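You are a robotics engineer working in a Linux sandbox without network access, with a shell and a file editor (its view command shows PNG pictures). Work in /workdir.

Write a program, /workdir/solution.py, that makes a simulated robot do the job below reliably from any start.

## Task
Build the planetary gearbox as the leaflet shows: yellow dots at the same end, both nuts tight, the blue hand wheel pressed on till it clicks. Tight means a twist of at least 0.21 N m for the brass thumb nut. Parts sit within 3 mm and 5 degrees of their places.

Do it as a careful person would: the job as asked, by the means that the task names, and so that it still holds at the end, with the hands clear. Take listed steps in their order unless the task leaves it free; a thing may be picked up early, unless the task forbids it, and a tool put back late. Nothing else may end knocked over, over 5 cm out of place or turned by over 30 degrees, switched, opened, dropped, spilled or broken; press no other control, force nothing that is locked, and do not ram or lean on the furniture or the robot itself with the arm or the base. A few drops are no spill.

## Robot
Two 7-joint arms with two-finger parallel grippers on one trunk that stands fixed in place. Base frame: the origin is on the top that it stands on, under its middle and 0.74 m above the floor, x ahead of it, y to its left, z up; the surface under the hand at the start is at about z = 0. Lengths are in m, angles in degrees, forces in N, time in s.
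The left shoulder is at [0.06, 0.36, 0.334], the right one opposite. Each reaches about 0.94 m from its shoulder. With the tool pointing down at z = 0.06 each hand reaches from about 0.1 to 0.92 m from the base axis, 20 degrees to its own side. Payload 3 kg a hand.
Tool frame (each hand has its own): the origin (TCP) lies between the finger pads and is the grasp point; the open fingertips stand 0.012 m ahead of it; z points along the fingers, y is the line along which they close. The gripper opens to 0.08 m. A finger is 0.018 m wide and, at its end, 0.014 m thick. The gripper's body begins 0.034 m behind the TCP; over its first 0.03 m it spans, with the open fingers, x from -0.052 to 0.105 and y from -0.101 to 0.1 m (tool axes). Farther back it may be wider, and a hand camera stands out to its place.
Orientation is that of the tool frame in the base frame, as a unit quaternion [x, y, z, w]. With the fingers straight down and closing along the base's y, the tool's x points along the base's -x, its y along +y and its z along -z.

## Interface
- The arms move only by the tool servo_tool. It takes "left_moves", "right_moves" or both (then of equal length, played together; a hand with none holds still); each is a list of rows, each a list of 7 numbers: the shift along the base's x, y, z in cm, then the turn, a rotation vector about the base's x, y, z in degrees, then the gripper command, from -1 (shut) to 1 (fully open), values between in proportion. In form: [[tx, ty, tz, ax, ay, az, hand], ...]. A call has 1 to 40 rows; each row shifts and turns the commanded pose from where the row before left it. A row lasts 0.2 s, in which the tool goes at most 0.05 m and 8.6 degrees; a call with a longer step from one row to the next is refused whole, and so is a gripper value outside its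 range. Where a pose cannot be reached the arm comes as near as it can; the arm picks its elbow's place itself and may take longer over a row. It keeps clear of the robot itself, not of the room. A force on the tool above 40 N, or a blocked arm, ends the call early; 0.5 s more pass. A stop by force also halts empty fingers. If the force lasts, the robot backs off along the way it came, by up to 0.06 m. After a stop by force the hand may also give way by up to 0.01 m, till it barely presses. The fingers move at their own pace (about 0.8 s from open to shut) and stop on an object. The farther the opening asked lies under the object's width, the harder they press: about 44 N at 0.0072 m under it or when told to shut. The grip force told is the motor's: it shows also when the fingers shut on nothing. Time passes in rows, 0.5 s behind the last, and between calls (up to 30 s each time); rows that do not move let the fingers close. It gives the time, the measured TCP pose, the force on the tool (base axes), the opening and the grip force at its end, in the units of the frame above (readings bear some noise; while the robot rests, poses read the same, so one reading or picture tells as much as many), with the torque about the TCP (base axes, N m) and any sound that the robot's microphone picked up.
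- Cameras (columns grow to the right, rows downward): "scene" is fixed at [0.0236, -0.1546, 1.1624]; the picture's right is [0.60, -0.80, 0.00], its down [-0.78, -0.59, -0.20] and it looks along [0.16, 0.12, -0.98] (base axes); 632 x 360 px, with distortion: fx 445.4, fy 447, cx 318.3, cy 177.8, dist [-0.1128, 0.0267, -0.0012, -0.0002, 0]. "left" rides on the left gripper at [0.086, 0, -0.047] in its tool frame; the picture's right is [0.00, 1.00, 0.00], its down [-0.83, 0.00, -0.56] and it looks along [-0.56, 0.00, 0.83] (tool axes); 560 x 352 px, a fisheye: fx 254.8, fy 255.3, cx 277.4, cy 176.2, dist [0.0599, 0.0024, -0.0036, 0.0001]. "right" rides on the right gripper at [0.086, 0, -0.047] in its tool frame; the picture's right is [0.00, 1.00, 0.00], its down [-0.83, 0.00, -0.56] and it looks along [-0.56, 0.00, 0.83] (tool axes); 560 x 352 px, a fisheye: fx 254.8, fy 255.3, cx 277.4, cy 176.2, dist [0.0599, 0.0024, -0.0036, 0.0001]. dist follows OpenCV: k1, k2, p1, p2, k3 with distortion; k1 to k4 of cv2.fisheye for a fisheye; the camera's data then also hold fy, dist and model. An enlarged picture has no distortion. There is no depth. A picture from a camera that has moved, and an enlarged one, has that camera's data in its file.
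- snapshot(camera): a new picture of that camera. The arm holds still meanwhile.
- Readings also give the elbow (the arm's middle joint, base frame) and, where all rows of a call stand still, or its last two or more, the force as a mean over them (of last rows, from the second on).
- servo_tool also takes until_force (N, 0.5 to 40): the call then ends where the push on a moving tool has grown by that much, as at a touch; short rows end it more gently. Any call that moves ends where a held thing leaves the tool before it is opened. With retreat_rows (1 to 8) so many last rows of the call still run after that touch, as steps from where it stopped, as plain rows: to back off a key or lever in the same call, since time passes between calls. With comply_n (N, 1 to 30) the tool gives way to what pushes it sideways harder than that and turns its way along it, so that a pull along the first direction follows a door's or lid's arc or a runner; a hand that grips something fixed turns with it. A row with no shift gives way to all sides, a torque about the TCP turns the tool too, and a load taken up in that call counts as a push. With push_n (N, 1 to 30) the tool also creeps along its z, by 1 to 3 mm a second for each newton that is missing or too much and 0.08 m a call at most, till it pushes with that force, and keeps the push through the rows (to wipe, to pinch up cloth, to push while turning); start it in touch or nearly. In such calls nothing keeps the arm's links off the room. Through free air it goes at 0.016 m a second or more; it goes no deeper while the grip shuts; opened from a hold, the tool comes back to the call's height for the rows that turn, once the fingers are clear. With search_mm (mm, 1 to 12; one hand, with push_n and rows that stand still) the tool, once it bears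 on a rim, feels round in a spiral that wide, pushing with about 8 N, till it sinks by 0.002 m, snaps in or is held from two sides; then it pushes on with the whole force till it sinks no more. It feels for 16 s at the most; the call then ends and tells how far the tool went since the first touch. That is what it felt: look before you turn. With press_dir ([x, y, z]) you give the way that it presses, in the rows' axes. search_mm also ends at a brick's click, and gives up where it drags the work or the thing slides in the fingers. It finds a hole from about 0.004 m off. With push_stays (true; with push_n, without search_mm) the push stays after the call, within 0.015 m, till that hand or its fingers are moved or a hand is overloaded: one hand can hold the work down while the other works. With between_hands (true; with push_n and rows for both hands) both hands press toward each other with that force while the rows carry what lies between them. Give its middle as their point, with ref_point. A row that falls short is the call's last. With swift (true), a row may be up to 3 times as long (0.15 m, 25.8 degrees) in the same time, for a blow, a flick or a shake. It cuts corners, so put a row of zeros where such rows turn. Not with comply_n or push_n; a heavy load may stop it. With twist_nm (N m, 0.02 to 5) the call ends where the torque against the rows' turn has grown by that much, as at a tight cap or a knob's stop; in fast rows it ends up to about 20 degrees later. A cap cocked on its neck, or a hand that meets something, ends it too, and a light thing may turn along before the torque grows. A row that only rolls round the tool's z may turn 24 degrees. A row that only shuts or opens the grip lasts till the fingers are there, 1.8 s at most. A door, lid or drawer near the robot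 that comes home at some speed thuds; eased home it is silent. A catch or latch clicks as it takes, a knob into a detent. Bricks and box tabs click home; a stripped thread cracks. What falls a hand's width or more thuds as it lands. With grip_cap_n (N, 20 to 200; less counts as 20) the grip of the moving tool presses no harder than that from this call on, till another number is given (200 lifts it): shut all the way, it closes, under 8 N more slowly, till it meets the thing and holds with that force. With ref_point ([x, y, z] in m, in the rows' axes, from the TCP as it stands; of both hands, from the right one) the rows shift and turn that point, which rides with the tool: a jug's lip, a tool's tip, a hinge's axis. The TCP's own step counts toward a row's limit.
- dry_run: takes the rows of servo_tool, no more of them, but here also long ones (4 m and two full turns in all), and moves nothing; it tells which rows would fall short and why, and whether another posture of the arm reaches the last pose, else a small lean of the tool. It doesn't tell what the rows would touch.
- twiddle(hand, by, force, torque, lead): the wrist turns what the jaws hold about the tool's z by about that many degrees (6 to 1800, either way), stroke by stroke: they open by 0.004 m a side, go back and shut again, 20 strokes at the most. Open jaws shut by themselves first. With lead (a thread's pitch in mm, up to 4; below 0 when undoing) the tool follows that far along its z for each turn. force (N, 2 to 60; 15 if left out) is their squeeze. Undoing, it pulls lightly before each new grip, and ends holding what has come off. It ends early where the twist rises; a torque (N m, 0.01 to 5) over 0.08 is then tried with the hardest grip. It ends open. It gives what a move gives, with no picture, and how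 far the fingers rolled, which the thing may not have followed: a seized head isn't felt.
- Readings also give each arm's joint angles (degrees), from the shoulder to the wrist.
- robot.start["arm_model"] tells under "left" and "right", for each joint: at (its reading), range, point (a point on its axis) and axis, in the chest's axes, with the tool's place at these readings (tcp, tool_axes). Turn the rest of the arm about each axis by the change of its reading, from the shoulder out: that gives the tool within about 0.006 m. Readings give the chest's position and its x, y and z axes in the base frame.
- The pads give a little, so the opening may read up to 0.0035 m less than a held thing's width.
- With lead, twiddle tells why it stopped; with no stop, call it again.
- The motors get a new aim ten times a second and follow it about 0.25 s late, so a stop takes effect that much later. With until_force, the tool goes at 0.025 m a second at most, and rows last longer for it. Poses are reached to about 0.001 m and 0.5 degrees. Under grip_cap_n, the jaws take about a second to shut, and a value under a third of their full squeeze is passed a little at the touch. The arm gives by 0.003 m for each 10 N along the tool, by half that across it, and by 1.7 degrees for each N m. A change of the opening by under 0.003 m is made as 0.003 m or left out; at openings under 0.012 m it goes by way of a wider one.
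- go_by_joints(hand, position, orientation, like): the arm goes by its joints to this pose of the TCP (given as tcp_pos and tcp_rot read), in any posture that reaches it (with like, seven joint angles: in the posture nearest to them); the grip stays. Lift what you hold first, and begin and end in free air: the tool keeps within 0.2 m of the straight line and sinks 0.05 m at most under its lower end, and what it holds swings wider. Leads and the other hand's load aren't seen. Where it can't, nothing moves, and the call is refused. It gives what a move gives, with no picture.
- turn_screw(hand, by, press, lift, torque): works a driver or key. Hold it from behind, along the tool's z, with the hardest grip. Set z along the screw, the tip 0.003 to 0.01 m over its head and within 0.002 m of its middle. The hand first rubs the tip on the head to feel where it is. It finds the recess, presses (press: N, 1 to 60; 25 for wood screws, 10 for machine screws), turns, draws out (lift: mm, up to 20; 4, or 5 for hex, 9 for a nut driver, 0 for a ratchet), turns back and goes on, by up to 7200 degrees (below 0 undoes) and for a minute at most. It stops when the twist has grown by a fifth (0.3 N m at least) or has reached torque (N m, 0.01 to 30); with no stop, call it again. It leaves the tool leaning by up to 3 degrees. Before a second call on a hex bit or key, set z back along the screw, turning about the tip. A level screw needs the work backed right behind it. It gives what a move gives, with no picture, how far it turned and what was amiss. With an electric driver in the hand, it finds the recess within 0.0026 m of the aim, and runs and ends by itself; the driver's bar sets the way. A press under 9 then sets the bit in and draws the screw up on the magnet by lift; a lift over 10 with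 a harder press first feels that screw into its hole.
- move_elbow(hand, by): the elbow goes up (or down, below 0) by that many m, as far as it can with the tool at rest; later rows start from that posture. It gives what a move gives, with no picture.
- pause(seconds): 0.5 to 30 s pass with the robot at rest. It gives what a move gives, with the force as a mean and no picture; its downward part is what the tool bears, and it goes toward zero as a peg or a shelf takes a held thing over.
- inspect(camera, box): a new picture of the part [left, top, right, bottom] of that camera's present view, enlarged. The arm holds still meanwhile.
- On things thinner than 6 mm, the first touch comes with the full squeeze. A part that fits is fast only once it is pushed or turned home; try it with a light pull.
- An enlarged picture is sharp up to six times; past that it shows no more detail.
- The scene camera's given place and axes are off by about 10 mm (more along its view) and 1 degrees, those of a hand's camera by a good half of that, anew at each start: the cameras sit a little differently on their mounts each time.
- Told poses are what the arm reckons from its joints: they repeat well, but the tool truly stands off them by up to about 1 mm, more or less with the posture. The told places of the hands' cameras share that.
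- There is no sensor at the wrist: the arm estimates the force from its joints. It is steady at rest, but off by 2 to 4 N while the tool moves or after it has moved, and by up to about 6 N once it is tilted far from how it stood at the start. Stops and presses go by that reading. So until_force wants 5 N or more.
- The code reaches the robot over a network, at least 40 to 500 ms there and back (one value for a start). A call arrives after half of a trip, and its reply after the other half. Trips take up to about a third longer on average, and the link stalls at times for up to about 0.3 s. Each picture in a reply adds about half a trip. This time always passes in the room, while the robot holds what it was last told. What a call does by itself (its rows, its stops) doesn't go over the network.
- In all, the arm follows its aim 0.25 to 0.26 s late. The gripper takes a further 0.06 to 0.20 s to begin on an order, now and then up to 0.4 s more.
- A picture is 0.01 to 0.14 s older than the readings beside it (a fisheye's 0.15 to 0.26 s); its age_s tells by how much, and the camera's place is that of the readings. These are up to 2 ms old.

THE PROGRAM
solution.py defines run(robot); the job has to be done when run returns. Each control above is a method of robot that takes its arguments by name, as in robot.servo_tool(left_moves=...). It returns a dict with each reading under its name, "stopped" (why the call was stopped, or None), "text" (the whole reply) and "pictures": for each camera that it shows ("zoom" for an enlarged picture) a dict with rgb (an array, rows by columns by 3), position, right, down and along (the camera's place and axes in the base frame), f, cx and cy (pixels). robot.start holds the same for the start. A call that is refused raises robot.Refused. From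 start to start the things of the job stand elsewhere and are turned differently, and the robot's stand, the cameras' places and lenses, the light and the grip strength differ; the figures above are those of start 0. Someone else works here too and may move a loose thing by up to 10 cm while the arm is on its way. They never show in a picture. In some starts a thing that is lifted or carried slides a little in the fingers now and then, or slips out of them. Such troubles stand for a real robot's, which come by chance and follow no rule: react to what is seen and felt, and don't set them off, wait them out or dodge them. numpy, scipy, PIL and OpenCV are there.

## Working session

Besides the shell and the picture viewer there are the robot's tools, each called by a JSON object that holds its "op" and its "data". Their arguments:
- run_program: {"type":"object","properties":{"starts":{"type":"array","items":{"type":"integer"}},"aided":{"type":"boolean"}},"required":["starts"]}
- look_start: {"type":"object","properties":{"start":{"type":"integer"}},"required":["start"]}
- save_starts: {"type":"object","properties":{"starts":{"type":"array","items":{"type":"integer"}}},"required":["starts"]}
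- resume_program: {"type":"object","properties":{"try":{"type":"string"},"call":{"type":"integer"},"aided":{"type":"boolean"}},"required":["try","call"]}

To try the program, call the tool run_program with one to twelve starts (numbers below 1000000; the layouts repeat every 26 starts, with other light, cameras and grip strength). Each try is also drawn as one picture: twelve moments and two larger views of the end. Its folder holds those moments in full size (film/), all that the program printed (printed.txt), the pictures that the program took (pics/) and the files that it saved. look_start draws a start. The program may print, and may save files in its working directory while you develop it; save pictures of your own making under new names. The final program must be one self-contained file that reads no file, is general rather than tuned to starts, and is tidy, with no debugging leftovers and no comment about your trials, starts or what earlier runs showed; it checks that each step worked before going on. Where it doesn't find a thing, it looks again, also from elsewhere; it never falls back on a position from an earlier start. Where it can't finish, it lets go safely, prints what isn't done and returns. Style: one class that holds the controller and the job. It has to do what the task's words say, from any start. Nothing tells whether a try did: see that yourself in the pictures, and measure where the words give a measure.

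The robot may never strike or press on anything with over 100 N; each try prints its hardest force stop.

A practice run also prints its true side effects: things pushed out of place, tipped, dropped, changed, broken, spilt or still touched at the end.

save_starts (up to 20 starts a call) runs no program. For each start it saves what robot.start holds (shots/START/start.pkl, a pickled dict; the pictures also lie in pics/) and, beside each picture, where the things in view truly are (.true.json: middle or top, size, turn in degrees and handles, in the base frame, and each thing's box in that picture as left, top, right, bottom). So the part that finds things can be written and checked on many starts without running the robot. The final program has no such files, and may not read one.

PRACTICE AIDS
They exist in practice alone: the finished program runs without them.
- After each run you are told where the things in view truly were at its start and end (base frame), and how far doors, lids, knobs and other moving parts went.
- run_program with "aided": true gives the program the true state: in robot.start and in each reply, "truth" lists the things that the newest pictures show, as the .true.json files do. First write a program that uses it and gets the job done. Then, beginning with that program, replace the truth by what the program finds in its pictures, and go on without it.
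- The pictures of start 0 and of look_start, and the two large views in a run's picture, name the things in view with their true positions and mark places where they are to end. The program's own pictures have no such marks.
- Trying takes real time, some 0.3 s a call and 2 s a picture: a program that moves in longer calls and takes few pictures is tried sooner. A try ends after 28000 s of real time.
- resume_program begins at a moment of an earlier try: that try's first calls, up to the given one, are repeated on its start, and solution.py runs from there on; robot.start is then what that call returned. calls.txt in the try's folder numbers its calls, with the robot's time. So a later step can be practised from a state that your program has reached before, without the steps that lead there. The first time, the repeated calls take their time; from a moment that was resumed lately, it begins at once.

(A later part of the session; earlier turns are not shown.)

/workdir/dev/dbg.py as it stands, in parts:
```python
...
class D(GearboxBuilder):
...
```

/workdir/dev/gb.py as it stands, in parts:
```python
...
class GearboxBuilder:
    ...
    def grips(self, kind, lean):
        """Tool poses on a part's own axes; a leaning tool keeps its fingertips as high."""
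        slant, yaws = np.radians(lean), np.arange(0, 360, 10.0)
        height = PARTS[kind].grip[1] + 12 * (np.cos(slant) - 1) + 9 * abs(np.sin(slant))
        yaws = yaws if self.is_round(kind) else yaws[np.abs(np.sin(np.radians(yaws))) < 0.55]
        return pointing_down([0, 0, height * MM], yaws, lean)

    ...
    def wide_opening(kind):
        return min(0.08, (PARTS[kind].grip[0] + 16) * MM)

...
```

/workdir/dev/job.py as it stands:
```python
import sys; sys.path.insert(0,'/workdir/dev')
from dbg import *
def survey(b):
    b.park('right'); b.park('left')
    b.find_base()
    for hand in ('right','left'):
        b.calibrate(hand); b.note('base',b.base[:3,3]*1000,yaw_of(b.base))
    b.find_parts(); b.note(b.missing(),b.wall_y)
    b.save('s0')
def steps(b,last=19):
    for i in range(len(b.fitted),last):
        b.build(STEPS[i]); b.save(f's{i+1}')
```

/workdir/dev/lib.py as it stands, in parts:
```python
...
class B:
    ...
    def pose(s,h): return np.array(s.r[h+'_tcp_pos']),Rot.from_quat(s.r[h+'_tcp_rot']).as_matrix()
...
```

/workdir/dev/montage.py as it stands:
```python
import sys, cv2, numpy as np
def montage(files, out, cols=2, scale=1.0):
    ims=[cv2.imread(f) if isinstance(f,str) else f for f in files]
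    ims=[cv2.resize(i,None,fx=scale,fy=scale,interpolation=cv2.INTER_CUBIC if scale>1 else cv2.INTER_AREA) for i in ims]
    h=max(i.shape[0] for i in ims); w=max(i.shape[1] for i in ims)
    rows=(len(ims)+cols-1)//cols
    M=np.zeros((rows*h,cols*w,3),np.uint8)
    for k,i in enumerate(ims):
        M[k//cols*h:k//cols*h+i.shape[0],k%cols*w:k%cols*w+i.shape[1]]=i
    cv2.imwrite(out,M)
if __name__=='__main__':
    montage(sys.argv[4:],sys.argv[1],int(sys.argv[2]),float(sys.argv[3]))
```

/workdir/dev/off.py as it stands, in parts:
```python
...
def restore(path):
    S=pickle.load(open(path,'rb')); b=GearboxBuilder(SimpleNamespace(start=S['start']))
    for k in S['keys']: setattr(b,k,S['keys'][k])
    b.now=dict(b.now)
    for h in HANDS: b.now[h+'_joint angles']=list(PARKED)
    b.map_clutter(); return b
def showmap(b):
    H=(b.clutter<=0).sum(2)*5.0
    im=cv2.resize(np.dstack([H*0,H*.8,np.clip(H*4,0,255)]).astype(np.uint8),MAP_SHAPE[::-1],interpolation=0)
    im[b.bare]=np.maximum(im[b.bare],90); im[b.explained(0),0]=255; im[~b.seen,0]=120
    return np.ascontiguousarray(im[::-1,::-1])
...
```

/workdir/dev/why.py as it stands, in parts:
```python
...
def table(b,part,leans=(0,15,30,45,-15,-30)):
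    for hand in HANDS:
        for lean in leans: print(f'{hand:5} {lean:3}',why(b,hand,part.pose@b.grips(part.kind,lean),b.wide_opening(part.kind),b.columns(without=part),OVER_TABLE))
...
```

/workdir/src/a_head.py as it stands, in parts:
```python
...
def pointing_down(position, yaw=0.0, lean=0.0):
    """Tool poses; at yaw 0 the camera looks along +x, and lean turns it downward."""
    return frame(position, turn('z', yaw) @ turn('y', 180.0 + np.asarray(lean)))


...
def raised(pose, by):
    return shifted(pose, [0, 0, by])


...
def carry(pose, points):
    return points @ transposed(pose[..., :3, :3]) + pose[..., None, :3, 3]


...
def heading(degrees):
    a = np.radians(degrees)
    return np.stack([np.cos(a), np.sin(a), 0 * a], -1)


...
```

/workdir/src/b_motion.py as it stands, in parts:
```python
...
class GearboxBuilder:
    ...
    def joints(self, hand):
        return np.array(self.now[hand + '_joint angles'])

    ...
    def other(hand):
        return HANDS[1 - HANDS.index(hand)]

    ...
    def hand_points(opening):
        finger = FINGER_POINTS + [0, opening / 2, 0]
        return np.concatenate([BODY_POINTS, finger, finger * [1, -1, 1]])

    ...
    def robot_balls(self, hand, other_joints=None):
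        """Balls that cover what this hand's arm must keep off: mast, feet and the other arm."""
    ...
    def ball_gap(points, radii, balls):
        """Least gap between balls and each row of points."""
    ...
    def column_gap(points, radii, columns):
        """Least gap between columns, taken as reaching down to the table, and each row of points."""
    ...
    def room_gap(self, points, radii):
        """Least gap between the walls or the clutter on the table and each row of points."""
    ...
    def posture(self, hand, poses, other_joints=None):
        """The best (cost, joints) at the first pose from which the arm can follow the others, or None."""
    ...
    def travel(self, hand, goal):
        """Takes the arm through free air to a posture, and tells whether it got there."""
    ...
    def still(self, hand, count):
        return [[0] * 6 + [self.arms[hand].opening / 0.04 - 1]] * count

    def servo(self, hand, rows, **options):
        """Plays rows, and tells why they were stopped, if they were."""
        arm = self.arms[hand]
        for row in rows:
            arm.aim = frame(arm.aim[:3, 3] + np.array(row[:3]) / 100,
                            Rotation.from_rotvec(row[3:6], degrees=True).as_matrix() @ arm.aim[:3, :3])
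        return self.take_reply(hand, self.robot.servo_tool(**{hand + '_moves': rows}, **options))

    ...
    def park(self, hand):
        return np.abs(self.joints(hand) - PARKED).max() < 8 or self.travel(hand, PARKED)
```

{"op": "run_program", "data": {"starts": [1,4,5,6,7,9], "aided": true}}

```text
start 1: the program ran to its end; ended at 1298 s after 782 calls; force stops 0; side effects: none; picture: runs/039_start1/film.png
truly, at the start (base frame, m): gearbox base middle [0.285, -0.088, 0.049], turned -65.0 degrees; sun gear middle [0.267, 0.075, 0.01], turned 101.0 degrees; planet gear middle [0.141, 0.089, 0.01], turned -65.0 degrees; planet gear middle [0.175, 0.148, 0.01], turned 20.0 degrees; planet gear middle [0.184, 0.207, 0.01], turned 21.0 degrees; planet gear middle [0.233, 0.146, 0.01], turned -3.0 degrees; planet gear middle [0.354, 0.18, 0.01], turned -141.0 degrees; planet gear middle [0.323, 0.247, 0.01], turned -153.0 degrees; lower ring gear middle [0.467, 0.224, 0.032], turned -132.0 degrees; upper ring gear middle [0.316, -0.436, 0.027], turned 28.0 degrees; pin bridge middle [0.442, -0.03, 0.013], turned -78.0 degrees; bearing bridge middle [0.43, -0.209, 0.004], turned -93.0 degrees; spacer sleeve middle [0.122, -0.142, 0.013], turned 84.0 degrees; spacer sleeve middle [0.44, -0.351, 0.013], turned 55.0 degrees; spacer sleeve middle [0.197, -0.326, 0.013], turned -65.0 degrees; spacer sleeve middle [0.186, -0.23, 0.013], turned -145.0 degrees
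truly, at the end (base frame, m): gearbox base middle [0.282, -0.086, 0.049], turned -67.0 degrees; sun gear middle [0.283, -0.086, 0.024], turned 112.0 degrees; planet gear middle [0.298, -0.065, 0.024], turned -162.0 degrees; planet gear middle [0.293, -0.111, 0.056], turned -148.0 degrees; planet gear middle [0.299, -0.065, 0.056], turned -29.0 degrees; planet gear middle [0.256, -0.083, 0.024], turned 31.0 degrees; planet gear middle [0.293, -0.111, 0.024], turned 126.0 degrees; planet gear middle [0.256, -0.083, 0.056], turned -76.0 degrees; lower ring gear middle [0.282, -0.086, 0.046], turned -178.0 degrees; upper ring gear middle [0.282, -0.086, 0.073], turned 92.0 degrees; pin bridge middle [0.284, -0.09, 0.052], turned -68.0 degrees; bearing bridge middle [0.284, -0.09, 0.076], turned -68.0 degrees; spacer sleeve middle [0.31, -0.151, 0.026], turned 137.0 degrees; spacer sleeve middle [0.259, -0.029, 0.026], turned 118.0 degrees; spacer sleeve middle [0.31, -0.151, 0.059], turned -113.0 degrees; ball bearing middle [0.282, -0.086, 0.08], turned 132.0 degrees
The gearbox is built: both nuts are tight and the hand wheel has clicked.

start 4: the program ran to its end; ended at 871 s after 562 calls; force stops 0; side effects: none; picture: runs/039_start4/film.png
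truly, at the start (base frame, m): gearbox base middle [0.322, -0.118, 0.049], turned -91.0 degrees; sun gear middle [0.116, 0.086, 0.01], turned -70.0 degrees; planet gear middle [0.231, 0.032, 0.01], turned -82.0 degrees; planet gear middle [0.222, 0.094, 0.01], turned 63.0 degrees; planet gear middle [0.23, 0.243, 0.01], turned 40.0 degrees; planet gear middle [0.169, 0.005, 0.01], turned -159.0 degrees; planet gear middle [0.308, 0.217, 0.01], turned -172.0 degrees; planet gear middle [0.235, 0.31, 0.01], turned 128.0 degrees; lower ring gear middle [0.428, 0.209, 0.032], turned -104.0 degrees; upper ring gear middle [0.425, -0.379, 0.027], turned 119.0 degrees; pin bridge middle [0.423, 0.058, 0.013], turned -178.0 degrees; bearing bridge middle [0.461, -0.148, 0.004], turned -102.0 degrees; spacer sleeve middle [0.214, -0.281, 0.013], turned 129.0 degrees; spacer sleeve middle [0.255, -0.262, 0.013], turned 157.0 degrees; spacer sleeve middle [0.239, -0.107, 0.013], turned 7.0 degrees; spacer sleeve middle [0.528, -0.412, 0.013], turned 36.0 degrees
truly, at the end (base frame, m): gearbox base middle [0.322, -0.118, 0.049], turned -92.0 degrees; planet gear middle [0.321, -0.144, 0.024], turned -100.0 degrees; planet gear middle [0.346, -0.105, 0.056], turned -10.0 degrees; planet gear middle [0.32, -0.144, 0.056], turned -177.0 degrees; planet gear middle [0.299, -0.103, 0.056], turned 158.0 degrees; lower ring gear middle [0.322, -0.118, 0.046], turned -137.0 degrees; upper ring gear middle [0.322, -0.117, 0.073], turned 151.0 degrees; pin bridge middle [0.322, -0.121, 0.052], turned -92.0 degrees; bearing bridge middle [0.322, -0.122, 0.076], turned -92.0 degrees; spacer sleeve middle [0.319, -0.187, 0.059], turned 168.0 degrees; spacer sleeve middle [0.319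, -0.187, 0.026], turned 16.0 degrees; spacer sleeve middle [0.324, -0.055, 0.06], turned 94.0 degrees; ball bearing middle [0.322, -0.118, 0.08], turned -84.0 degrees; brass thumb nut middle [0.319, -0.188, 0.087], turned 166.0 degrees; brass thumb nut middle [0.181, -0.407, 0.008], turned -68.0 degrees; hand wheel middle [0.302, 0.022, 0.01], turned 81.0 degrees
Stopped, because no hand can get at a thumb nut. Not done: thumb nut, hand wheel.

start 5: the program ran to its end; ended at 611 s after 358 calls; force stops 0; side effects: none; picture: runs/039_start5/film.png
truly, at the start (base frame, m): gearbox base middle [0.305, -0.19, 0.049], turned -90.0 degrees; sun gear middle [0.167, -0.147, 0.01], turned -127.0 degrees; planet gear middle [0.184, -0.015, 0.01], turned -49.0 degrees; planet gear middle [0.164, 0.044, 0.01], turned 89.0 degrees; planet gear middle [0.118, 0.183, 0.01], turned 60.0 degrees; planet gear middle [0.29, 0.028, 0.01], turned -169.0 degrees; planet gear middle [0.252, -0.037, 0.01], turned -162.0 degrees; planet gear middle [0.285, 0.103, 0.01], turned -134.0 degrees; lower ring gear middle [0.439, 0.086, 0.032], turned 46.0 degrees; upper ring gear middle [0.464, -0.497, 0.027], turned -16.0 degrees; pin bridge middle [0.426, -0.103, 0.013], turned -87.0 degrees; bearing bridge middle [0.43, -0.318, 0.004], turned -89.0 degrees; spacer sleeve middle [0.092, -0.181, 0.013], turned -29.0 degrees; spacer sleeve middle [0.137, -0.249, 0.013], turned -9.0 degrees; spacer sleeve middle [0.317, -0.327, 0.013], turned 85.0 degrees; ball bearing middle [0.202, -0.209, 0.006], turned 128.0 degrees
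truly, at the end (base frame, m): gearbox base middle [0.305, -0.19, 0.049], turned -90.0 degrees; planet gear middle [0.328, -0.177, 0.024], turned -21.0 degrees; planet gear middle [0.305, -0.217, 0.056], turned 134.0 degrees; planet gear middle [0.281, -0.176, 0.056], turned 65.0 degrees; planet gear middle [0.328, -0.176, 0.056], turned -176.0 degrees; lower ring gear middle [0.305, -0.19, 0.046], turned 20.0 degrees; upper ring gear middle [0.305, -0.19, 0.073], turned 34.0 degrees; pin bridge middle [0.305, -0.194, 0.052], turned -90.0 degrees; bearing bridge middle [0.43, -0.318, 0.004], turned -89.0 degrees; spacer sleeve middle [0.305, -0.26, 0.059], turned -10.0 degrees; spacer sleeve middle [0.305, -0.26, 0.026], turned 89.0 degrees; ball bearing middle [0.202, -0.209, 0.006], turned 128.0 degrees; brass thumb nut middle [0.248, -0.394, 0.008], turned -39.0 degrees; brass thumb nut middle [0.188, -0.356, 0.008], turned -131.0 degrees; hand wheel middle [0.336, -0.048, 0.01], turned 106.0 degrees
Stopped, because no hand can get at a spacer sleeve. Not done: spacer sleeve, bearing bridge, ball bearing, thumb nut, thumb nut, hand wheel.

start 6: the program ran to its end; ended at 841 s after 528 calls; force stops 0; side effects: none; picture: runs/039_start6/film.png
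truly, at the start (base frame, m): gearbox base middle [0.27, 0.003, 0.049], turned -89.0 degrees; sun gear middle [0.226, 0.149, 0.01], turned 71.0 degrees; planet gear middle [0.167, 0.055, 0.01], turned -7.0 degrees; planet gear middle [0.208, 0.341, 0.01], turned -7.0 degrees; planet gear middle [0.278, 0.459, 0.01], turned -110.0 degrees; planet gear middle [0.301, 0.209, 0.01], turned 128.0 degrees; planet gear middle [0.217, 0.279, 0.01], turned -159.0 degrees; planet gear middle [0.365, 0.336, 0.01], turned -139.0 degrees; lower ring gear middle [0.469, 0.32, 0.032], turned -179.0 degrees; upper ring gear middle [0.384, -0.394, 0.027], turned 30.0 degrees; pin bridge middle [0.421, 0.142, 0.013], turned -99.0 degrees; bearing bridge middle [0.445, -0.129, 0.004], turned -91.0 degrees; spacer sleeve middle [0.33, -0.136, 0.013], turned 118.0 degrees; spacer sleeve middle [0.292, -0.118, 0.013], turned 92.0 degrees; ball bearing middle [0.242, -0.183, 0.006], turned 36.0 degrees; brass thumb nut middle [0.353, -0.226, 0.008], turned 104.0 degrees
truly, at the end (base frame, m): gearbox base middle [0.269, 0.002, 0.049], turned -90.0 degrees; sun gear middle [0.269, 0.002, 0.024], turned 49.0 degrees; planet gear middle [0.27, -0.025, 0.024], turned -54.0 degrees; planet gear middle [0.293, 0.016, 0.056], turned 15.0 degrees; planet gear middle [0.246, 0.016, 0.056], turned 136.0 degrees; planet gear middle [0.292, 0.016, 0.024], turned 137.0 degrees; planet gear middle [0.246, 0.015, 0.024], turned -150.0 degrees; planet gear middle [0.27, -0.025, 0.056], turned -152.0 degrees; lower ring gear middle [0.269, 0.002, 0.046], turned 138.0 degrees; upper ring gear middle [0.27, 0.002, 0.073], turned 111.0 degrees; pin bridge middle [0.27, -0.001, 0.052], turned -90.0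 degrees; bearing bridge middle [0.27, -0.002, 0.076], turned -90.0 degrees; spacer sleeve middle [0.269, 0.064, 0.027], turned 88.0 degrees; spacer sleeve middle [0.27, -0.068, 0.059], turned -94.0 degrees; spacer sleeve middle [0.269, 0.064, 0.059], turned -74.0 degrees; spacer sleeve middle [0.27, -0.067, 0.026], turned 93.0 degrees
Stopped, because no hand can get at a thumb nut. Not done: thumb nut, hand wheel.

start 7: the program ran to its end; ended at 453 s after 235 calls; force stops 0; side effects: none; picture: runs/039_start7/film.png
truly, at the start (base frame, m): gearbox base middle [0.184, 0.027, 0.049], turned 20.0 degrees; sun gear middle [0.211, 0.169, 0.01], turned 49.0 degrees; planet gear middle [0.047, 0.228, 0.01], turned 99.0 degrees; planet gear middle [0.157, 0.256, 0.01], turned 23.0 degrees; planet gear middle [0.28, 0.444, 0.01], turned 132.0 degrees; planet gear middle [0.356, 0.256, 0.01], turned -164.0 degrees; planet gear middle [0.245, 0.257, 0.01], turned -175.0 degrees; planet gear middle [0.364, 0.341, 0.01], turned -167.0 degrees; lower ring gear middle [0.495, 0.286, 0.032], turned 110.0 degrees; upper ring gear middle [0.435, -0.337, 0.027], turned -46.0 degrees; pin bridge middle [0.387, 0.08, 0.013], turned 175.0 degrees; bearing bridge middle [0.449, -0.158, 0.004], turned -118.0 degrees; spacer sleeve middle [0.081, -0.088, 0.013], turned -162.0 degrees; spacer sleeve middle [0.207, -0.29, 0.013], turned 55.0 degrees; spacer sleeve middle [0.302, -0.308, 0.013], turned 56.0 degrees; spacer sleeve middle [0.08, -0.179, 0.013], turned -4.0 degrees
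truly, at the end (base frame, m): gearbox base middle [0.184, 0.027, 0.049], turned 20.0 degrees; sun gear middle [0.184, 0.027, 0.024], turned 126.0 degrees; planet gear middle [0.047, 0.228, 0.01], turned 99.0 degrees; planet gear middle [0.157, 0.256, 0.01], turned 23.0 degrees; planet gear middle [0.28, 0.444, 0.01], turned 132.0 degrees; planet gear middle [0.163, 0.045, 0.024], turned 177.0 degrees; planet gear middle [0.21, 0.037, 0.024], turned 175.0 degrees; planet gear middle [0.179, 0.001, 0.024], turned 153.0 degrees; lower ring gear middle [0.495, 0.286, 0.032], turned 110.0 degrees; upper ring gear middle [0.435, -0.337, 0.027], turned -46.0 degrees; pin bridge middle [0.387, 0.08, 0.013], turned 175.0 degrees; bearing bridge middle [0.449, -0.158, 0.004], turned -118.0 degrees; spacer sleeve middle [0.081, -0.088, 0.013], turned -162.0 degrees; spacer sleeve middle [0.207, -0.29, 0.013], turned 55.0 degrees; spacer sleeve middle [0.302, -0.308, 0.013], turned 56.0 degrees; spacer sleeve middle [0.08, -0.179, 0.013], turned -4.0 degrees
Stopped, because the planet gear does not go home. Not done: planet gear, lower ring gear, spacer sleeve, spacer sleeve, pin bridge, planet gear, planet gear, planet gear, upper ring gear, spacer sleeve, spacer sleeve, bearing bridge, ball bearing, thumb nut, thumb nut, hand wheel.

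start 9: the program ran to its end; ended at 1168 s after 663 calls; force stops 0; side effects: none; picture: runs/039_start9/film.png
truly, at the start (base frame, m): gearbox base middle [0.205, 0.038, 0.049], turned -168.0 degrees; sun gear middle [0.117, 0.147, 0.01], turned 61.0 degrees; planet gear middle [0.224, 0.223, 0.01], turned 125.0 degrees; planet gear middle [0.158, 0.257, 0.01], turned 138.0 degrees; planet gear middle [0.262, 0.423, 0.01], turned 9.0 degrees; planet gear middle [0.45, 0.226, 0.01], turned 167.0 degrees; planet gear middle [0.313, 0.249, 0.01], turned -141.0 degrees; planet gear middle [0.356, 0.37, 0.01], turned -53.0 degrees; lower ring gear middle [0.47, 0.37, 0.032], turned 53.0 degrees; upper ring gear middle [0.512, -0.299, 0.027], turned 5.0 degrees; pin bridge middle [0.435, 0.091, 0.013], turned -89.0 degrees; bearing bridge middle [0.406, -0.095, 0.004], turned 88.0 degrees; spacer sleeve middle [0.274, -0.099, 0.013], turned -130.0 degrees; spacer sleeve middle [0.227, -0.154, 0.013], turned -110.0 degrees; spacer sleeve middle [0.209, -0.086, 0.013], turned -73.0 degrees; spacer sleeve middle [0.321, -0.066, 0.013], turned -81.0 degrees
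truly, at the end (base frame, m): gearbox base middle [0.205, 0.038, 0.049], turned -168.0 degrees; planet gear middle [0.179, 0.033, 0.024], turned 128.0 degrees; planet gear middle [0.214, 0.063, 0.056], turned -110.0 degrees; planet gear middle [0.223, 0.018, 0.056], turned -86.0 degrees; planet gear middle [0.213, 0.064, 0.024], turned -161.0 degrees; planet gear middle [0.223, 0.018, 0.024], turned -135.0 degrees; planet gear middle [0.179, 0.033, 0.056], turned -39.0 degrees; lower ring gear middle [0.205, 0.038, 0.046], turned -62.0 degrees; upper ring gear middle [0.205, 0.039, 0.073], turned 58.0 degrees; pin bridge middle [0.202, 0.037, 0.052], turned -168.0 degrees; bearing bridge middle [0.201, 0.037, 0.076], turned -168.0 degrees; spacer sleeve middle [0.137, 0.024, 0.059], turned 140.0 degrees; spacer sleeve middle [0.266, 0.05, 0.059], turned -67.0 degrees; spacer sleeve middle [0.265, 0.05, 0.026], turned -52.0 degrees; spacer sleeve middle [0.137, 0.024, 0.026], turned 31.0 degrees; ball bearing middle [0.205, 0.038, 0.08], turned 1.0 degrees
The gearbox is built: both nuts are tight and the hand wheel has clicked.
```

```bash
cd /workdir; awk 'NR%6==2' dev/mon.txt | cut -c1-150; pkill -f mon.sh; for s in 1 4 5 6 7 9; do tail -1 runs/039_start$s/log.txt | cut -c1-60; done; cat > dev/sum.sh <<'E'
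#!/bin/bash
# short digest of a run's log
for R in "$@"; do echo "== $R $(grep -c REFUSED $R/log.txt) refused; $(tail -n 1 $R/printed.txt | cut -c1-70)"
grep -E "survey|LOST|TRUTH|SOUND|stop:|searched|twists|True \[" $R/log.txt | grep -vE "as was asked|amount asked|snap" | cut -c1-170
python3 - $R <<'P'
import sys,re,numpy as np
L=open(sys.argv[1]+'/log.txt').read().split('\n')
for key in ('close','in hand','base [','seated'):
    rows=[l for l in L if '] '+key in l]
    A=[(l.split()[0][1:],[float(x) for x in re.findall(r'-?\d+\.\d*',l.split('] ',1)[1])]) for l in rows]
    if not A: continue
    sup=np.array([a[-1] for _,a in A]); big=[f"{n}:{np.round(a[:-1],1).tolist()}/{a[-1]}" for n,a in A if a[-1]<.6 or max(map(abs,a[:-1]))>(5 if key=='close' else 2.2) and not (key=='seated' and 6<a[2]<9)]
    print(f'{key:8} n={len(A)} sup {sup.min():.2f}/{np.median(sup):.2f}',*big[:8])
print('turned at',*[l.split()[0][1:] for l in L if '] turned' in l],'grip',[l.split()[5] for l in L if 'gripped' in l][:1],'calib',*[l.split()[-1] for l in L if 'calib' in l],L[-2][:30])
P
done
E
bash dev/sum.sh runs/039_start{1,4,5,6,7,9}
```

```text
21:32:54 305 load 0.62 16/0.4 
21:38:54 1382 load 0.80 16/0.4 16/0.3 4/0.0 3/0.0 219/7.1 16/0.4 4/0.0 3/0.0 232/11.9 16/0.4 4/0.0 3/0.0 231/11.3 16/0.4 4/0.0 3/0.0 235/10.1 15/0.5 4
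21:44:54 1255 load 0.22 16/0.4 16/0.3 4/0.0 3/0.0 243/7.6 16/0.3 4/0.0 3/0.0 242/7.5 16/0.3 4/0.0 3/0.0 236/7.0 16/0.3 4/0.0 3/0.0 243/8.1 15/0.3 4/0.
21:50:54 1073 load 0.04 16/0.4 16/0.2 4/0.0 3/0.0 243/5.5 16/0.3 4/0.0 3/0.0 243/5.7 16/0.3 4/0.0 3/0.0 243/5.9 16/0.3 4/0.0 3/0.0 239/6.1 
21:56:55 1062 load 0.00 16/0.4 16/0.2 4/0.0 3/0.0 243/4.1 16/0.2 4/0.0 3/0.0 243/4.4 16/0.2 4/0.0 3/0.0 243/4.3 16/0.2 4/0.0 3/0.0 239/4.6 
22:02:55 678 load 0.00 16/0.4 16/0.1 4/0.0 3/0.0 243/3.2 16/0.2 4/0.0 3/0.0 239/3.8 
22:08:55 684 load 0.01 16/0.4 16/0.1 4/0.0 3/0.0 243/2.7 16/0.1 4/0.0 3/0.0 239/3.2 
22:14:55 527 load 0.00 16/0.4 16/0.1 4/0.0 3/0.0 243/2.4 
22:20:55 526 load 0.00 16/0.4 16/0.1 4/0.0 3/0.0 243/2.2 
[780 1293s 3023r] saved s19 3023
[560 866s 1556r] saved s17 1556
[356 606s 723r] saved s13 723
[524 835s 1479r] saved s17 1479
[228 432s 442r] base [-0.04  0.01  0.45 -0.05 -0.01  0.02] 0
[661 1163s 2202r] saved s19 2202
== runs/039_start1 0 refused; The gearbox is built: both nuts are tight and the hand wheel has click
[59 107s 93r] survey [] -0.62 [284.69 -87.46] -65.33
[77 137s 124r]   stop: stopped in row 5 (left hand): it sank and bears again, or is held from two sides; the commanded
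[77 146s 124r] searched [-0.03 -1.49 -0.37  0.35  0.3  -2.49] [0.1, -0.1, 1.9] [-0.02, 0.38, -0.03] 14.3
[434 715s 988r] twists -0.03 [0.02 0.09 0.12]
[475 818s 1514r] twists 0.02 [ 0.01 -0.06  0.02  0.14  0.14  0.07  0.    0.19  0.36  0.06  0.02 -0.09  0.01  0.37  0.17  0.1   0.01 -0.13  0.24  0.2 ]
[504 862s 1740r] twists 0.18 [ 0.15 -0.   -0.1   0.14  0.18  0.13 -0.01 -0.16 -0.01  0.13 -0.   -0.13 -0.22  0.05 -0.04 -0.11 -0.05 -0.34 -0.21 -0.01]
[531 899s 1895r] twists 0.03 [ 0.14  0.18  0.07  0.19  0.14  0.18  0.01 -0.08  0.12  0.26  0.19  0.07 -0.02 -0.02  0.14  0.13  0.08  0.01  0.14  0.37]
[558 939s 2024r] twists 0.03 [ 0.25  0.26  0.1  -0.    0.17  0.07 -0.01  0.05  0.06  0.07  0.1   0.14  0.05 -0.05  0.28  0.31  0.19  0.21 -0.    0.27]
[585 980s 2200r] twists 0.06 [ 0.09  0.03  0.07 -0.1   0.13  0.17  0.07  0.02 -0.05  0.15  0.04 -0.07 -0.04 -0.04  0.29  0.24  0.16 -0.02 -0.04  0.26]
[612 1020s 2316r] twists 0.02 [ 0.19  0.2   0.09  0.    0.28  0.25  0.21  0.    0.07  0.24  0.21  0.12  0.21  0.05  0.27  0.23  0.17  0.   -0.16  0.11]
[650 1070s 2465r] twists -0.05 [ 0.24  0.11  0.07 -0.02  0.17  0.27  0.11  0.02  0.06  0.21  0.14  0.17  0.16  0.12  0.3   0.16  0.18  0.08  0.03  0.2 ]
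[669 1097s 2542r] twists -0.06 [0.15 0.2  0.2  0.06 0.09 0.27 0.26 0.26 0.21 0.31 0.32] [-0.09, 0.01, 0.06]
[720 1196s 2762r] twists 0.08 [-0.05 -0.08 -0.13]
[730 1213s 2799r] twists -0.03 [0.06 0.02 0.04]
[756 1262s 2962r] twists -0.06 [0.16 0.18 0.14 0.3  0.21 0.19 0.03 0.03 0.3  0.23 0.31 0.27 0.14 0.31] [0.17, 0.17, 0.22]
close    n=19 sup 0.66/0.87
in hand  n=19 sup 0.68/0.86
base [   n=22 sup 0.87/0.96
seated   n=22 sup 0.64/0.84
turned at 246 grip ['25.1'] calib 1.0 1.1 [780 1293s 3023r] saved s19 30
== runs/039_start4 0 refused; Stopped, because no hand can get at a thumb nut. Not done: thumb nut, 
[59 93s 84r] survey [] -0.62 [ 322.79 -117.71] -91.11
[298 450s 454r]   TRUTH new planet gear [285. 254.  10.] [0.033, 0.033, 0.019] tcp [229.6 243.1  53.3]
[345 521s 547r]   TRUTH new planet gear [236. 310.  33.] [0.033, 0.033, 0.019] tcp [235.9 310.1  48.7]
[557 863s 1548r] twists -0.13 [0.16 0.08 0.1  0.21 0.24 0.3  0.48] [-0.17, -0.04, 0.06]
close    n=23 sup 0.03/0.87 305:[-19.1, -9.2, 0.0]/0.03
in hand  n=29 sup 0.36/0.82 161:[-1.6, -0.9, -0.2, -0.2, -0.2, 0.0]/0.41 161:[3.0, -0.8, -0.2, -4.4, 0.2, 0.3, -0.0]/0.81 161:[6.0, -0.8, -0.2, -4.4, 0.2, 0.3, -0.0]/0.81 180:[-1.8, -0.6, 0.1, 0.4, -0.1, 0.0]/0.36 180:[3.0, -0.4, -0.4, -4.8, -0.1, 0.4, -0.0]/0.82 180:[6.0, -0.4, -0.4, -4.9, -0.0, 0.4, -0.0]/0.82 342:[3.0, -0.2, -0.5, -2.4, 0.3, -0.1, -0.0]/0.99 342:[6.0, -1.0, -2.0, -3.4, -0.2, 0.0, 0.0]/0.73
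base [   n=18 sup 0.83/0.94
seated   n=18 sup 0.76/0.88
turned at 145 289 366 391 grip ['33.8'] calib 0.5 1.0 [560 866s 1556r] saved s17 155
== runs/039_start5 0 refused; Stopped, because no hand can get at a spacer sleeve. Not done: spacer 
[20 29s 28r]   TRUTH new spacer sleeve [ 150. -458.   13.] [0.018, 0.017, 0.025] tcp [ 522.9 -187.8  282.7]
[64 118s 102r] survey [] -0.72 [ 305.   -189.94] -89.91
[109 191s 162r]   TRUTH new planet gear [184. -84.  10.] [0.033, 0.033, 0.019] tcp [182.6 -14.2  53. ]
[110 193s 163r]   TRUTH new planet gear [ 185. -114.   10.] [0.033, 0.033, 0.019] tcp [183.4 -14.4  23.4]
close    n=15 sup 0.06/0.74 116:[-1.2, 16.5, 0.0]/0.06
in hand  n=13 sup 0.65/0.85
base [   n=14 sup 0.79/0.95
seated   n=14 sup 0.69/0.84 199:[-0.4, 0.3, 2.6, 0.2, -0.3, 0.0]/1.0 206:[-0.6, -0.1, 2.3, 0.1, -0.3, 0.0]/1.0
turned at 265 288 grip ['32.3'] calib 5.6 0.9 [356 606s 723r] saved s13 723
== runs/039_start6 2 refused; Stopped, because no hand can get at a thumb nut. Not done: thumb nut, 
[19 24s 21r]   TRUTH new spacer sleeve [ 149. -263.   13.] [0.018, 0.017, 0.025] tcp [ 521.5 -189.1  284. ]
[75 128s 100r] survey [] -0.52 [270.18   3.37] -89.13
[141 222s 181r]   TRUTH new planet gear [199. 222.  10.] [0.033, 0.033, 0.019] tcp [215.8 279.3  54. ]
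[142 224s 182r]   TRUTH new planet gear [188. 188.  10.] [0.033, 0.033, 0.019] tcp [216.1 279.1  23.2]
[506 812s 1381r] twists 0.09 [-0.05  0.18  0.19  0.24  0.2   0.36  0.23  0.06 -0.02 -0.05  0.27  0.22  0.17 -0.11 -0.08  0.15  0.3   0.16  0.08 -0.09]
[521 832s 1472r] twists -0.06 [0.44 0.28 0.22 0.15 0.05 0.6  0.28] [0.19, 0.15, 0.22]
close    n=19 sup 0.05/0.83 148:[-4.9, 19.6, 0.0]/0.05 306:[0.1, 0.3, 0.0]/0.57
in hand  n=17 sup 0.65/0.88
base [   n=18 sup 0.69/0.92
seated   n=18 sup 0.73/0.83
turned at 194 197 grip ['45.5'] calib 1.1 8.5 1.3 [524 835s 1479r] saved s17 147
== runs/039_start7 0 refused; Stopped, because the planet gear does not go home. Not done: planet ge
[56 118s 95r] survey [] -0.52 [184.26  27.51] 20.13
close    n=4 sup 0.63/0.73
in hand  n=4 sup 0.77/0.92
base [   n=8 sup 0.87/0.93
seated   n=7 sup 0.71/0.74 140:[-1.1, -0.6, 3.2, 0.1, -0.4, 0.0]/0.73 169:[-1.5, -0.3, 3.1, -0.0, -0.5, -0.0]/0.75 199:[-1.2, -0.4, 3.0, -0.0, -0.4, 0.0]/0.74 227:[-1.0, -0.5, 3.2, 0.2, -0.3, 0.0]/0.72
turned at 147 151 154 158 162 166 176 180 184 188 192 196 206 210 214 217 221 224 grip ['40.9'] calib 0.8 2.0 [228 432s 442r] base [-0.04  0
== runs/039_start9 0 refused; The gearbox is built: both nuts are tight and the hand wheel has click
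[56 104s 81r] survey [] -0.52 [205.29  38.07] -168.25
[77 143s 115r]   stop: stopped in row 5 (right hand): it sank and bears again, or is held from two sides; the commande
[77 147s 115r] searched [-1.74  0.93 -0.11  1.04  1.78 -0.07] [0.2, -0.2, 2.6] [-0.08, -0.36, -0.22] 13.8
[218 384s 359r]   TRUTH new spacer sleeve [208. -87.  32.] [0.018, 0.017, 0.025] tcp [208.5 -85.9  53.7]
[503 881s 1333r] twists -0.23 [-0.08 -0.05  0.1 ]
[533 938s 1655r] twists -0.25 [ 0.14  0.34  0.1   0.01 -0.19 -0.07  0.2   0.17  0.15  0.05  0.01  0.12  0.31  0.19  0.26  0.08  0.33  0.36] [-0.09, -0.3, -0.23]
[574 996s 1780r] twists -0.18 [ 0.    0.01 -0.08]
[594 1054s 1935r] twists -0.02 [-0.04 -0.17 -0.19]
[604 1069s 1973r] twists -0.26 [-0.07 -0.03  0.06]
[614 1085s 2011r] twists -0.24 [0.05 0.13 0.01]
[633 1120s 2136r] twists -0.27 [-0.07  0.05  0.06  0.06 -0.08  0.21  0.37  0.29  0.29] [-0.12, -0.13, -0.17]
close    n=21 sup 0.60/0.88
in hand  n=22 sup 0.26/0.83 215:[-2.2, -3.4, -0.5, 0.4, -0.3, -0.0]/0.26 215:[3.0, -0.8, -2.1, -4.5, 0.1, 0.2, -0.0]/0.72 215:[6.0, -0.3, 0.3, -5.8, 0.8, 0.4, 0.0]/0.82
base [   n=21 sup 0.79/0.97
seated   n=21 sup 0.77/0.90
turned at 122 127 172 286 grip ['32.7'] calib 1.7 1.1 [661 1163s 2202r] saved s19 22
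```

```bash
cd /workdir
cat > dev/t2.py <<'P'
from why import *
for run,s in (('039_start4','s17'),('039_start5','s13'),('039_start6','s17')):
    b=restore(f'/workdir/runs/{run}/{s}.pkl'); step=STEPS[len(b.fitted)]
    print(run,[(p.kind,(p.pose[:2,3]*1000).round().tolist()) for p in b.loose],b.wall_y)
    for p in b.loose:
        if p.kind==step.kind: print(p.pose[:2,3]*1000); table(b,p,(0,15,30,45,60,-15,-30,-45))
P
cd dev; OMP_NUM_THREADS=1 python3 t2.py
```

```text
039_start4 [('thumb nut', [181.0, -408.0]), ('hand wheel', [302.0, 22.0])] -0.6225
[ 181.44 -407.59]
left    0 rrrrrrrrrrrrrrrrrrrrrrrrrrrrrrrrrrrr
left   15 rrrrrrrrrrrrrrrrrrrrrrrrrrrrrrrrrrrr
left   30 rrrrrrrrrrrrrrrrrrrrrrrrrrrrrrrrrrrr
left   45 rrrrrrrrrrrrrrrrrrrrrrrrrrrrrrrrrrrr
left   60 pppppppppppppppppppppppppppppppppppp
left  -15 rrrrrrrrrrrrrrrrrrrrrrrrrrrrrrrrrrrr
left  -30 rrrrrrrrrrrrriiiiiirrrrrrrrrrrrrrrrr
left  -45 pppppppppppppppppppppppppppppppppppp
right   0 rrrrrrrrrrrrrrrrrrrrrrrrrrrrrrrrrrrr
right  15 rrrrrrrrrrrrrrrrrrrrrrrrrrrrrrrrrrrr
right  30 rrrrrrrrrrrrrrrrrrrrrrrrrrrrrrrrrrrr
right  45 rrrrrrrrrrrrrrrrrrrrrrrrrrrrrrrrrrrr
right  60 pppppppppppppppppppppppppppppppppppp
right -15 rrrrrrrrrrrrrrrrrrrrrrrrrrrrrrrrrrrr
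right -30 rrrrrrrrrrrrraaaiiirrrrrrrrrrrrrrrrr
right -45 pppppppppppppppppppppppppppppppppppp
039_start5 [('bearing bridge', [430.0, -315.0]), ('ball bearing', [200.0, -209.0]), ('spacer sleeve', [149.0, -458.0]), ('thumb nut', [187.0, -357.0]), ('thumb nut', [247.0, -395.0]), ('hand wheel', [335.0, -47.0])] -0.725
[ 148.96 -458.22]
left    0 rrrrrrrrrrrrrrrrrrrrrrrrrrrrrrrrrrrr
left   15 rrrrrrrrrrrrrrrrrrrrrrrrrrrrrrrrrrrr
left   30 rrrrrrrrrrrrrrrrrrrrrrrrrrrrrrrrrrrr
left   45 rrrrrrrrrrrrrrrrrrrrrrrrrrrrrrrrrrrr
left   60 rrrrrrrrrrrrrrrrrrrrrrrrrrrriiiiiiii
left  -15 rrrrrrrrrrrrrrrrrrrrrrrrrrrrrrrrrrrr
left  -30 rrrrrrrrrriiiiiiiirrrrrrrrrrrrrrrrrr
left  -45 pppppppppppppppppppppppppppppppppppp
right   0 rrrrrrrrrrrrrrrrrrrrrrrrrrrrrrrrrrrr
right  15 rrrrrrrrrrrrrrrrrrrrrrrrrrrrrrrrrrrr
right  30 rrrrrrrrrrrrrrrrrrrrrrrrrrrrrrrrrrrr
right  45 rrrrrrrrrrrrrrrrrrrrrrrrrrrrrrrrrrrr
right  60 rrrrrrrrrrrrrrrrrrrrrrrrrrrr########
right -15 rrrrrrrrrrrrrrrrrrrrrrrrrrrrrrrrrrrr
right -30 rrrrrrrrrriiiiiiiirrrrrrrrrrrrrrrrrr
right -45 pppppppppppppppppppppppppppppppppppp
039_start6 [('thumb nut', [172.0, -374.0]), ('hand wheel', [332.0, 148.0])] -0.5225
[ 172.35 -374.29]
left    0 rrrrrrrrrrrrrrrrrrrrrrrrrrrrrrrrrrrr
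left   15 rrrrrrrrrrrrrrrrrrrrrrrrrrrrrrrrrrrr
left   30 rrrrrrrrrrrrrrrrrrrrrrrrrrrrrrrrrrrr
left   45 rrrrrrrrrrrrrrrrrrrrrrrrrrrrrrrrrrrr
left   60 pppppppppppppppppppppppppppppppppppp
left  -15 rrrrrrrrrrrrrrrrrrrrrrrrrrrrrrrrrrrr
left  -30 rrrrrrrrrrrrrrrrrrrrrrrrrrrrrrrrrrrr
left  -45 pppppppppppppppppppppppppppppppppppp
right   0 rrrrrrrrrrrrrrrrrrrrrrrrrrrrrrrrrrrr
right  15 rrrrrrrrrrrrrrrrrrrrrrrrrrrrrrrrrrrr
right  30 rrrrrrrrrrrrrrrrrrrrrrrrrrrrrrrrrrrr
right  45 rrrrrrrrrrrrrrrrrrrrrrrrrrrrrrrrrrrr
right  60 pppppppppppppppppppppppppppppppppppp
right -15 rrrrrrrrrrrrrrrrrrrrrrrrrrrrrrrrrrrr
right -30 rrrrrrrrrrrrrrrrrrrrrrrrrrrrrrrrrrrr
right -45 pppppppppppppppppppppppppppppppppppp
```

```bash
cd /workdir; awk -F'[][ ]' '$2>=128 && $2<=170' runs/039_start7/log.txt | cut -c1-150; python3 dev/montage.py dev/m.png 3 0.75 runs/039_start7/fit140.jpg runs/039_start7/fit141.jpg runs/039_start7/fit169.jpg
```

```text
[128 251s 208r] gripped 16.7 41.1 [0.7, -0.9, 0.6]
[129 253s 210r] station 2.03 0.0 [ 77.  -7.  -6. 160.  -2.  27.  23.]
[131 258s 217r]   true load [ -0.37   0.96 -10.  ] [33. 33. 19.] {'yaw': 173.0, 'tilt': 0, 'foot_top_z': [0.125, 0.144]}
[132 258s 218r] in hand 0 [ 0.64  0.57  0.03 -0.14  0.2  -0.  ] 0.89
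[133 258s 220r] base [-0.61 -0.41  0.19 -0.04  0.02  0.15] 0.91
[135 263s 224r] above [ 1.04  0.35 21.94  0.02  0.02 -0.14] [1.9, -1.0, 0.1] [0.12, 0.27, -0.02] 16.7
[136 267s 229r] down [ 0.54  0.55  1.84  0.02  0.02 -0.14] [1.7, -2.8, 0.9] [0.4, 0.23, -0.06] 16.7
[137 269s 232r] down [ 0.34  0.65  0.24 -0.09 -0.03 -0.14] [1.5, -3.4, 4.3] [0.42, 0.28, 0.01] 16.7
[140 273s 237r] seated [-1.11 -0.62  3.25  0.11 -0.43  0.  ] 0.73
[141 273s 238r] base [ 0.09  0.07  0.53 -0.05  0.01 -0.05] 0.87
[145 285s 247r] down [0.21 0.75 3.44 0.02 0.02 0.31] [0.6, -2.4, 7.9] [-0.09, 0.26, -0.06] 16.3
[147 288s 251r] turned -0.35
[148 290s 255r] down [0.71 0.75 3.24 0.06 0.54 8.13] [-0.1, -1.0, 5.9] [0.19, 0.23, 0.01] 16.3
[149 292s 259r] down [0.71 0.75 3.24 0.06 0.54 8.13] [-0.1, -1.2, 5.8] [0.17, 0.23, 0.01] 16.3
[151 295s 263r] turned 0.18
[152 298s 267r] down [ 0.51  0.95  3.04  0.    0.27 -4.45] [-2.0, -1.2, 6.2] [0.19, 0.01, -0.16] 16.3
[154 301s 272r] turned -0.18
[155 303s 275r] down [ 0.21  0.65  3.04 -0.08 -0.28  3.91] [-1.6, -2.1, 6.6] [0.16, -0.07, -0.04] 16.3
[156 305s 278r] down [ 0.41  0.55  3.04 -0.08 -0.28  3.91] [-1.1, 0.0, 6.1] [0.17, -0.07, -0.04] 16.3
[158 308s 283r] turned -0.5
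[159 310s 287r] down [ 0.71  1.25  3.04  0.07  0.02 12.3 ] [-0.8, -2.4, 5.7] [0.04, 0.1, -0.3] 16.3
[160 312s 291r] down [ 0.71  1.25  3.04  0.17  0.07 12.4 ] [-1.0, -1.8, 6.0] [0.07, 0.11, -0.27] 16.3
[162 315s 296r] turned 0
[163 317s 300r] down [0.61 0.75 3.04 0.02 0.02 0.06] [-0.6, -2.3, 6.3] [0.48, 0.09, -0.07] 16.3
[164 319s 302r] down [0.61 0.75 3.04 0.02 0.02 0.06] [-0.5, -2.3, 6.2] [0.5, 0.09, -0.08] 16.3
[166 322s 307r] turned -0.35
[169 327s 311r] seated [-1.54 -0.34  3.06 -0.01 -0.51 -0.  ] 0.75
[170 327s 312r] base [-0.23  0.25  0.24 -0.03 -0.04 -0.04] 0.93
```

View /workdir/dev/m.png

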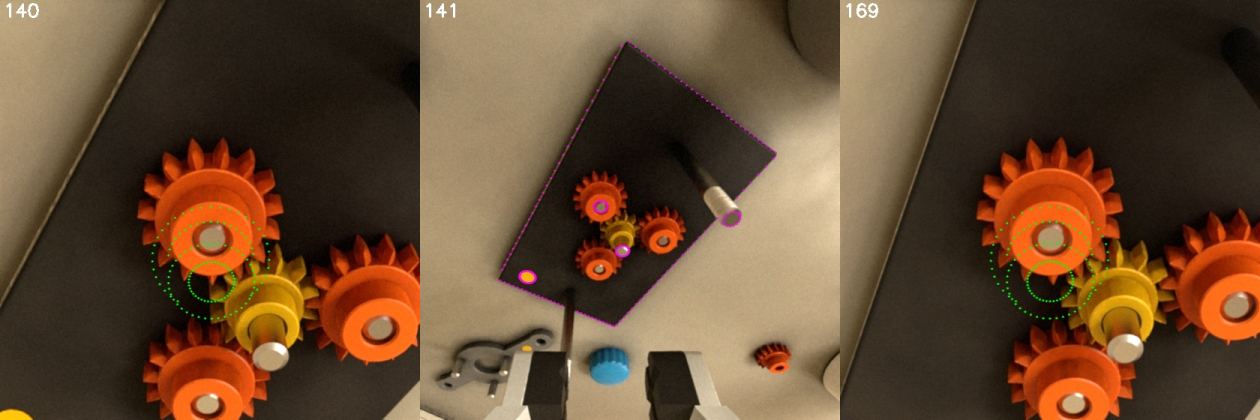

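```bash
cd /workdir/dev; cat > t2.py <<'P'
from why import *
for run,s in (('039_start4','s17'),('039_start6','s17')):
    b=restore(f'/workdir/runs/{run}/{s}.pkl'); step=STEPS[len(b.fitted)]
    p=[p for p in b.loose if p.kind==step.kind][0]
    for lean in (0,15,30,45):
        T=p.pose@b.grips(p.kind,lean); P=carry(T,b.hand_points(b.wide_opening(p.kind)))
        feet=np.array([[*arm.shoulder[:2],0.1,0,0.155] for arm in b.arms.values()])
        g1=b.column_gap(P,0,feet); g2=b.ball_gap(P,0,b.robot_balls('left',PARKED)); g3=b.room_gap(P,0); k=np.argmax(np.minimum(g1,g2))
        print(run,lean,k,'keepout',(g1[k]*1000).round(),'balls',(g2[k]*1000).round(),'room',(g3[k]*1000).round(),'low',(P[k,:len(BODY_POINTS),2].min()*1000).round())
    cv2.imwrite(f'/workdir/dev/map_{s}_{run[-1]}.png',showmap(b))
montage(['/workdir/dev/map_s17_4.png','/workdir/dev/map_s17_6.png'],'/workdir/dev/m.png',1,1.3)
P
OMP_NUM_THREADS=1 python3 t2.py; ls /workdir/runs/039_start6/film | head -20
```

```text
039_start4 0 12 keepout -19.0 balls 16.0 room 99.0 low 52.0
039_start4 15 29 keepout -22.0 balls 14.0 room 93.0 low 49.0
039_start4 30 29 keepout -10.0 balls 21.0 room 89.0 low 34.0
039_start4 45 34 keepout -1.0 balls 40.0 room 100.0 low 16.0
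039_start6 0 21 keepout -35.0 balls 1.0 room 50.0 low 52.0
039_start6 15 4 keepout -32.0 balls 4.0 room 65.0 low 49.0
039_start6 30 4 keepout -27.0 balls 5.0 room 68.0 low 34.0
039_start6 45 35 keepout -18.0 balls 23.0 room 39.0 low 16.0
00_0s.png
01_38s.png
02_61s.png
03_101s.png
04_157s.png
05_199s.png
06_279s.png
07_348s.png
08_486s.png
09_666s.png
10_742s.png
11_841s.png
```

View /workdir/dev/m.png

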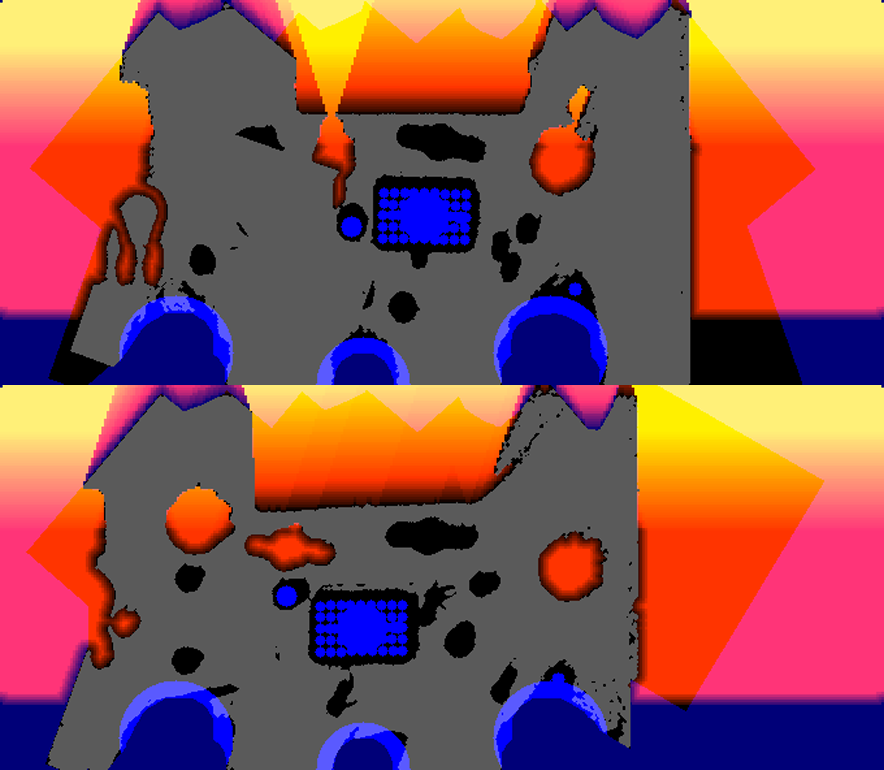

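```bash
cd /workdir; cat > solution.py <<'P'
import os; os.environ['OMP_NUM_THREADS']='1'
import sys; sys.path.insert(0,'/workdir/dev')
from job import *
def run(robot):
    b=D(robot); b.wall_y=-0.62; out=[]
    F=np.array([0.06,-0.36,0])
    for hand in ('right','left'):
        b.park(b.other(hand))
        for az in (0,45):
            u=heading(az)
            for lean in (0,15,30,45,-15,-30):
                for rel in (0,45,90,135,180,-90):
                    if az and (lean not in (0,30) or rel in (45,135)): continue
                    top=pointing_down(F+0.22*u+[0,0,0.17],az+rel,lean); low=pointing_down(F+0.22*u+[0,0,0.017],az+rel,lean)
                    b.refused=[]
                    f=b.posture(hand,[top,raised(low,0.07)]) 
                    if f is None or not b.travel(hand,f[1]): out.append((hand,az,lean,rel,None,None)); continue
                    b.arms[hand].opening=0.044; b.servo(hand,b.still(hand,1))
                    rows=[[0,0,-15.3,0,0,0,0.1]]+[[*(-0.5*u).tolist(),0,0,0,0.1]]*30
                    r=robot.dry_run(**{hand+'_moves':rows})
                    out.append((hand,az,lean,rel,r['text'],b.joints(hand)))
                    pickle.dump(out,open('probe.pkl','wb'))
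P
grep -n "OMP" dev/job.py | head -1
```

```text
(no output)
```

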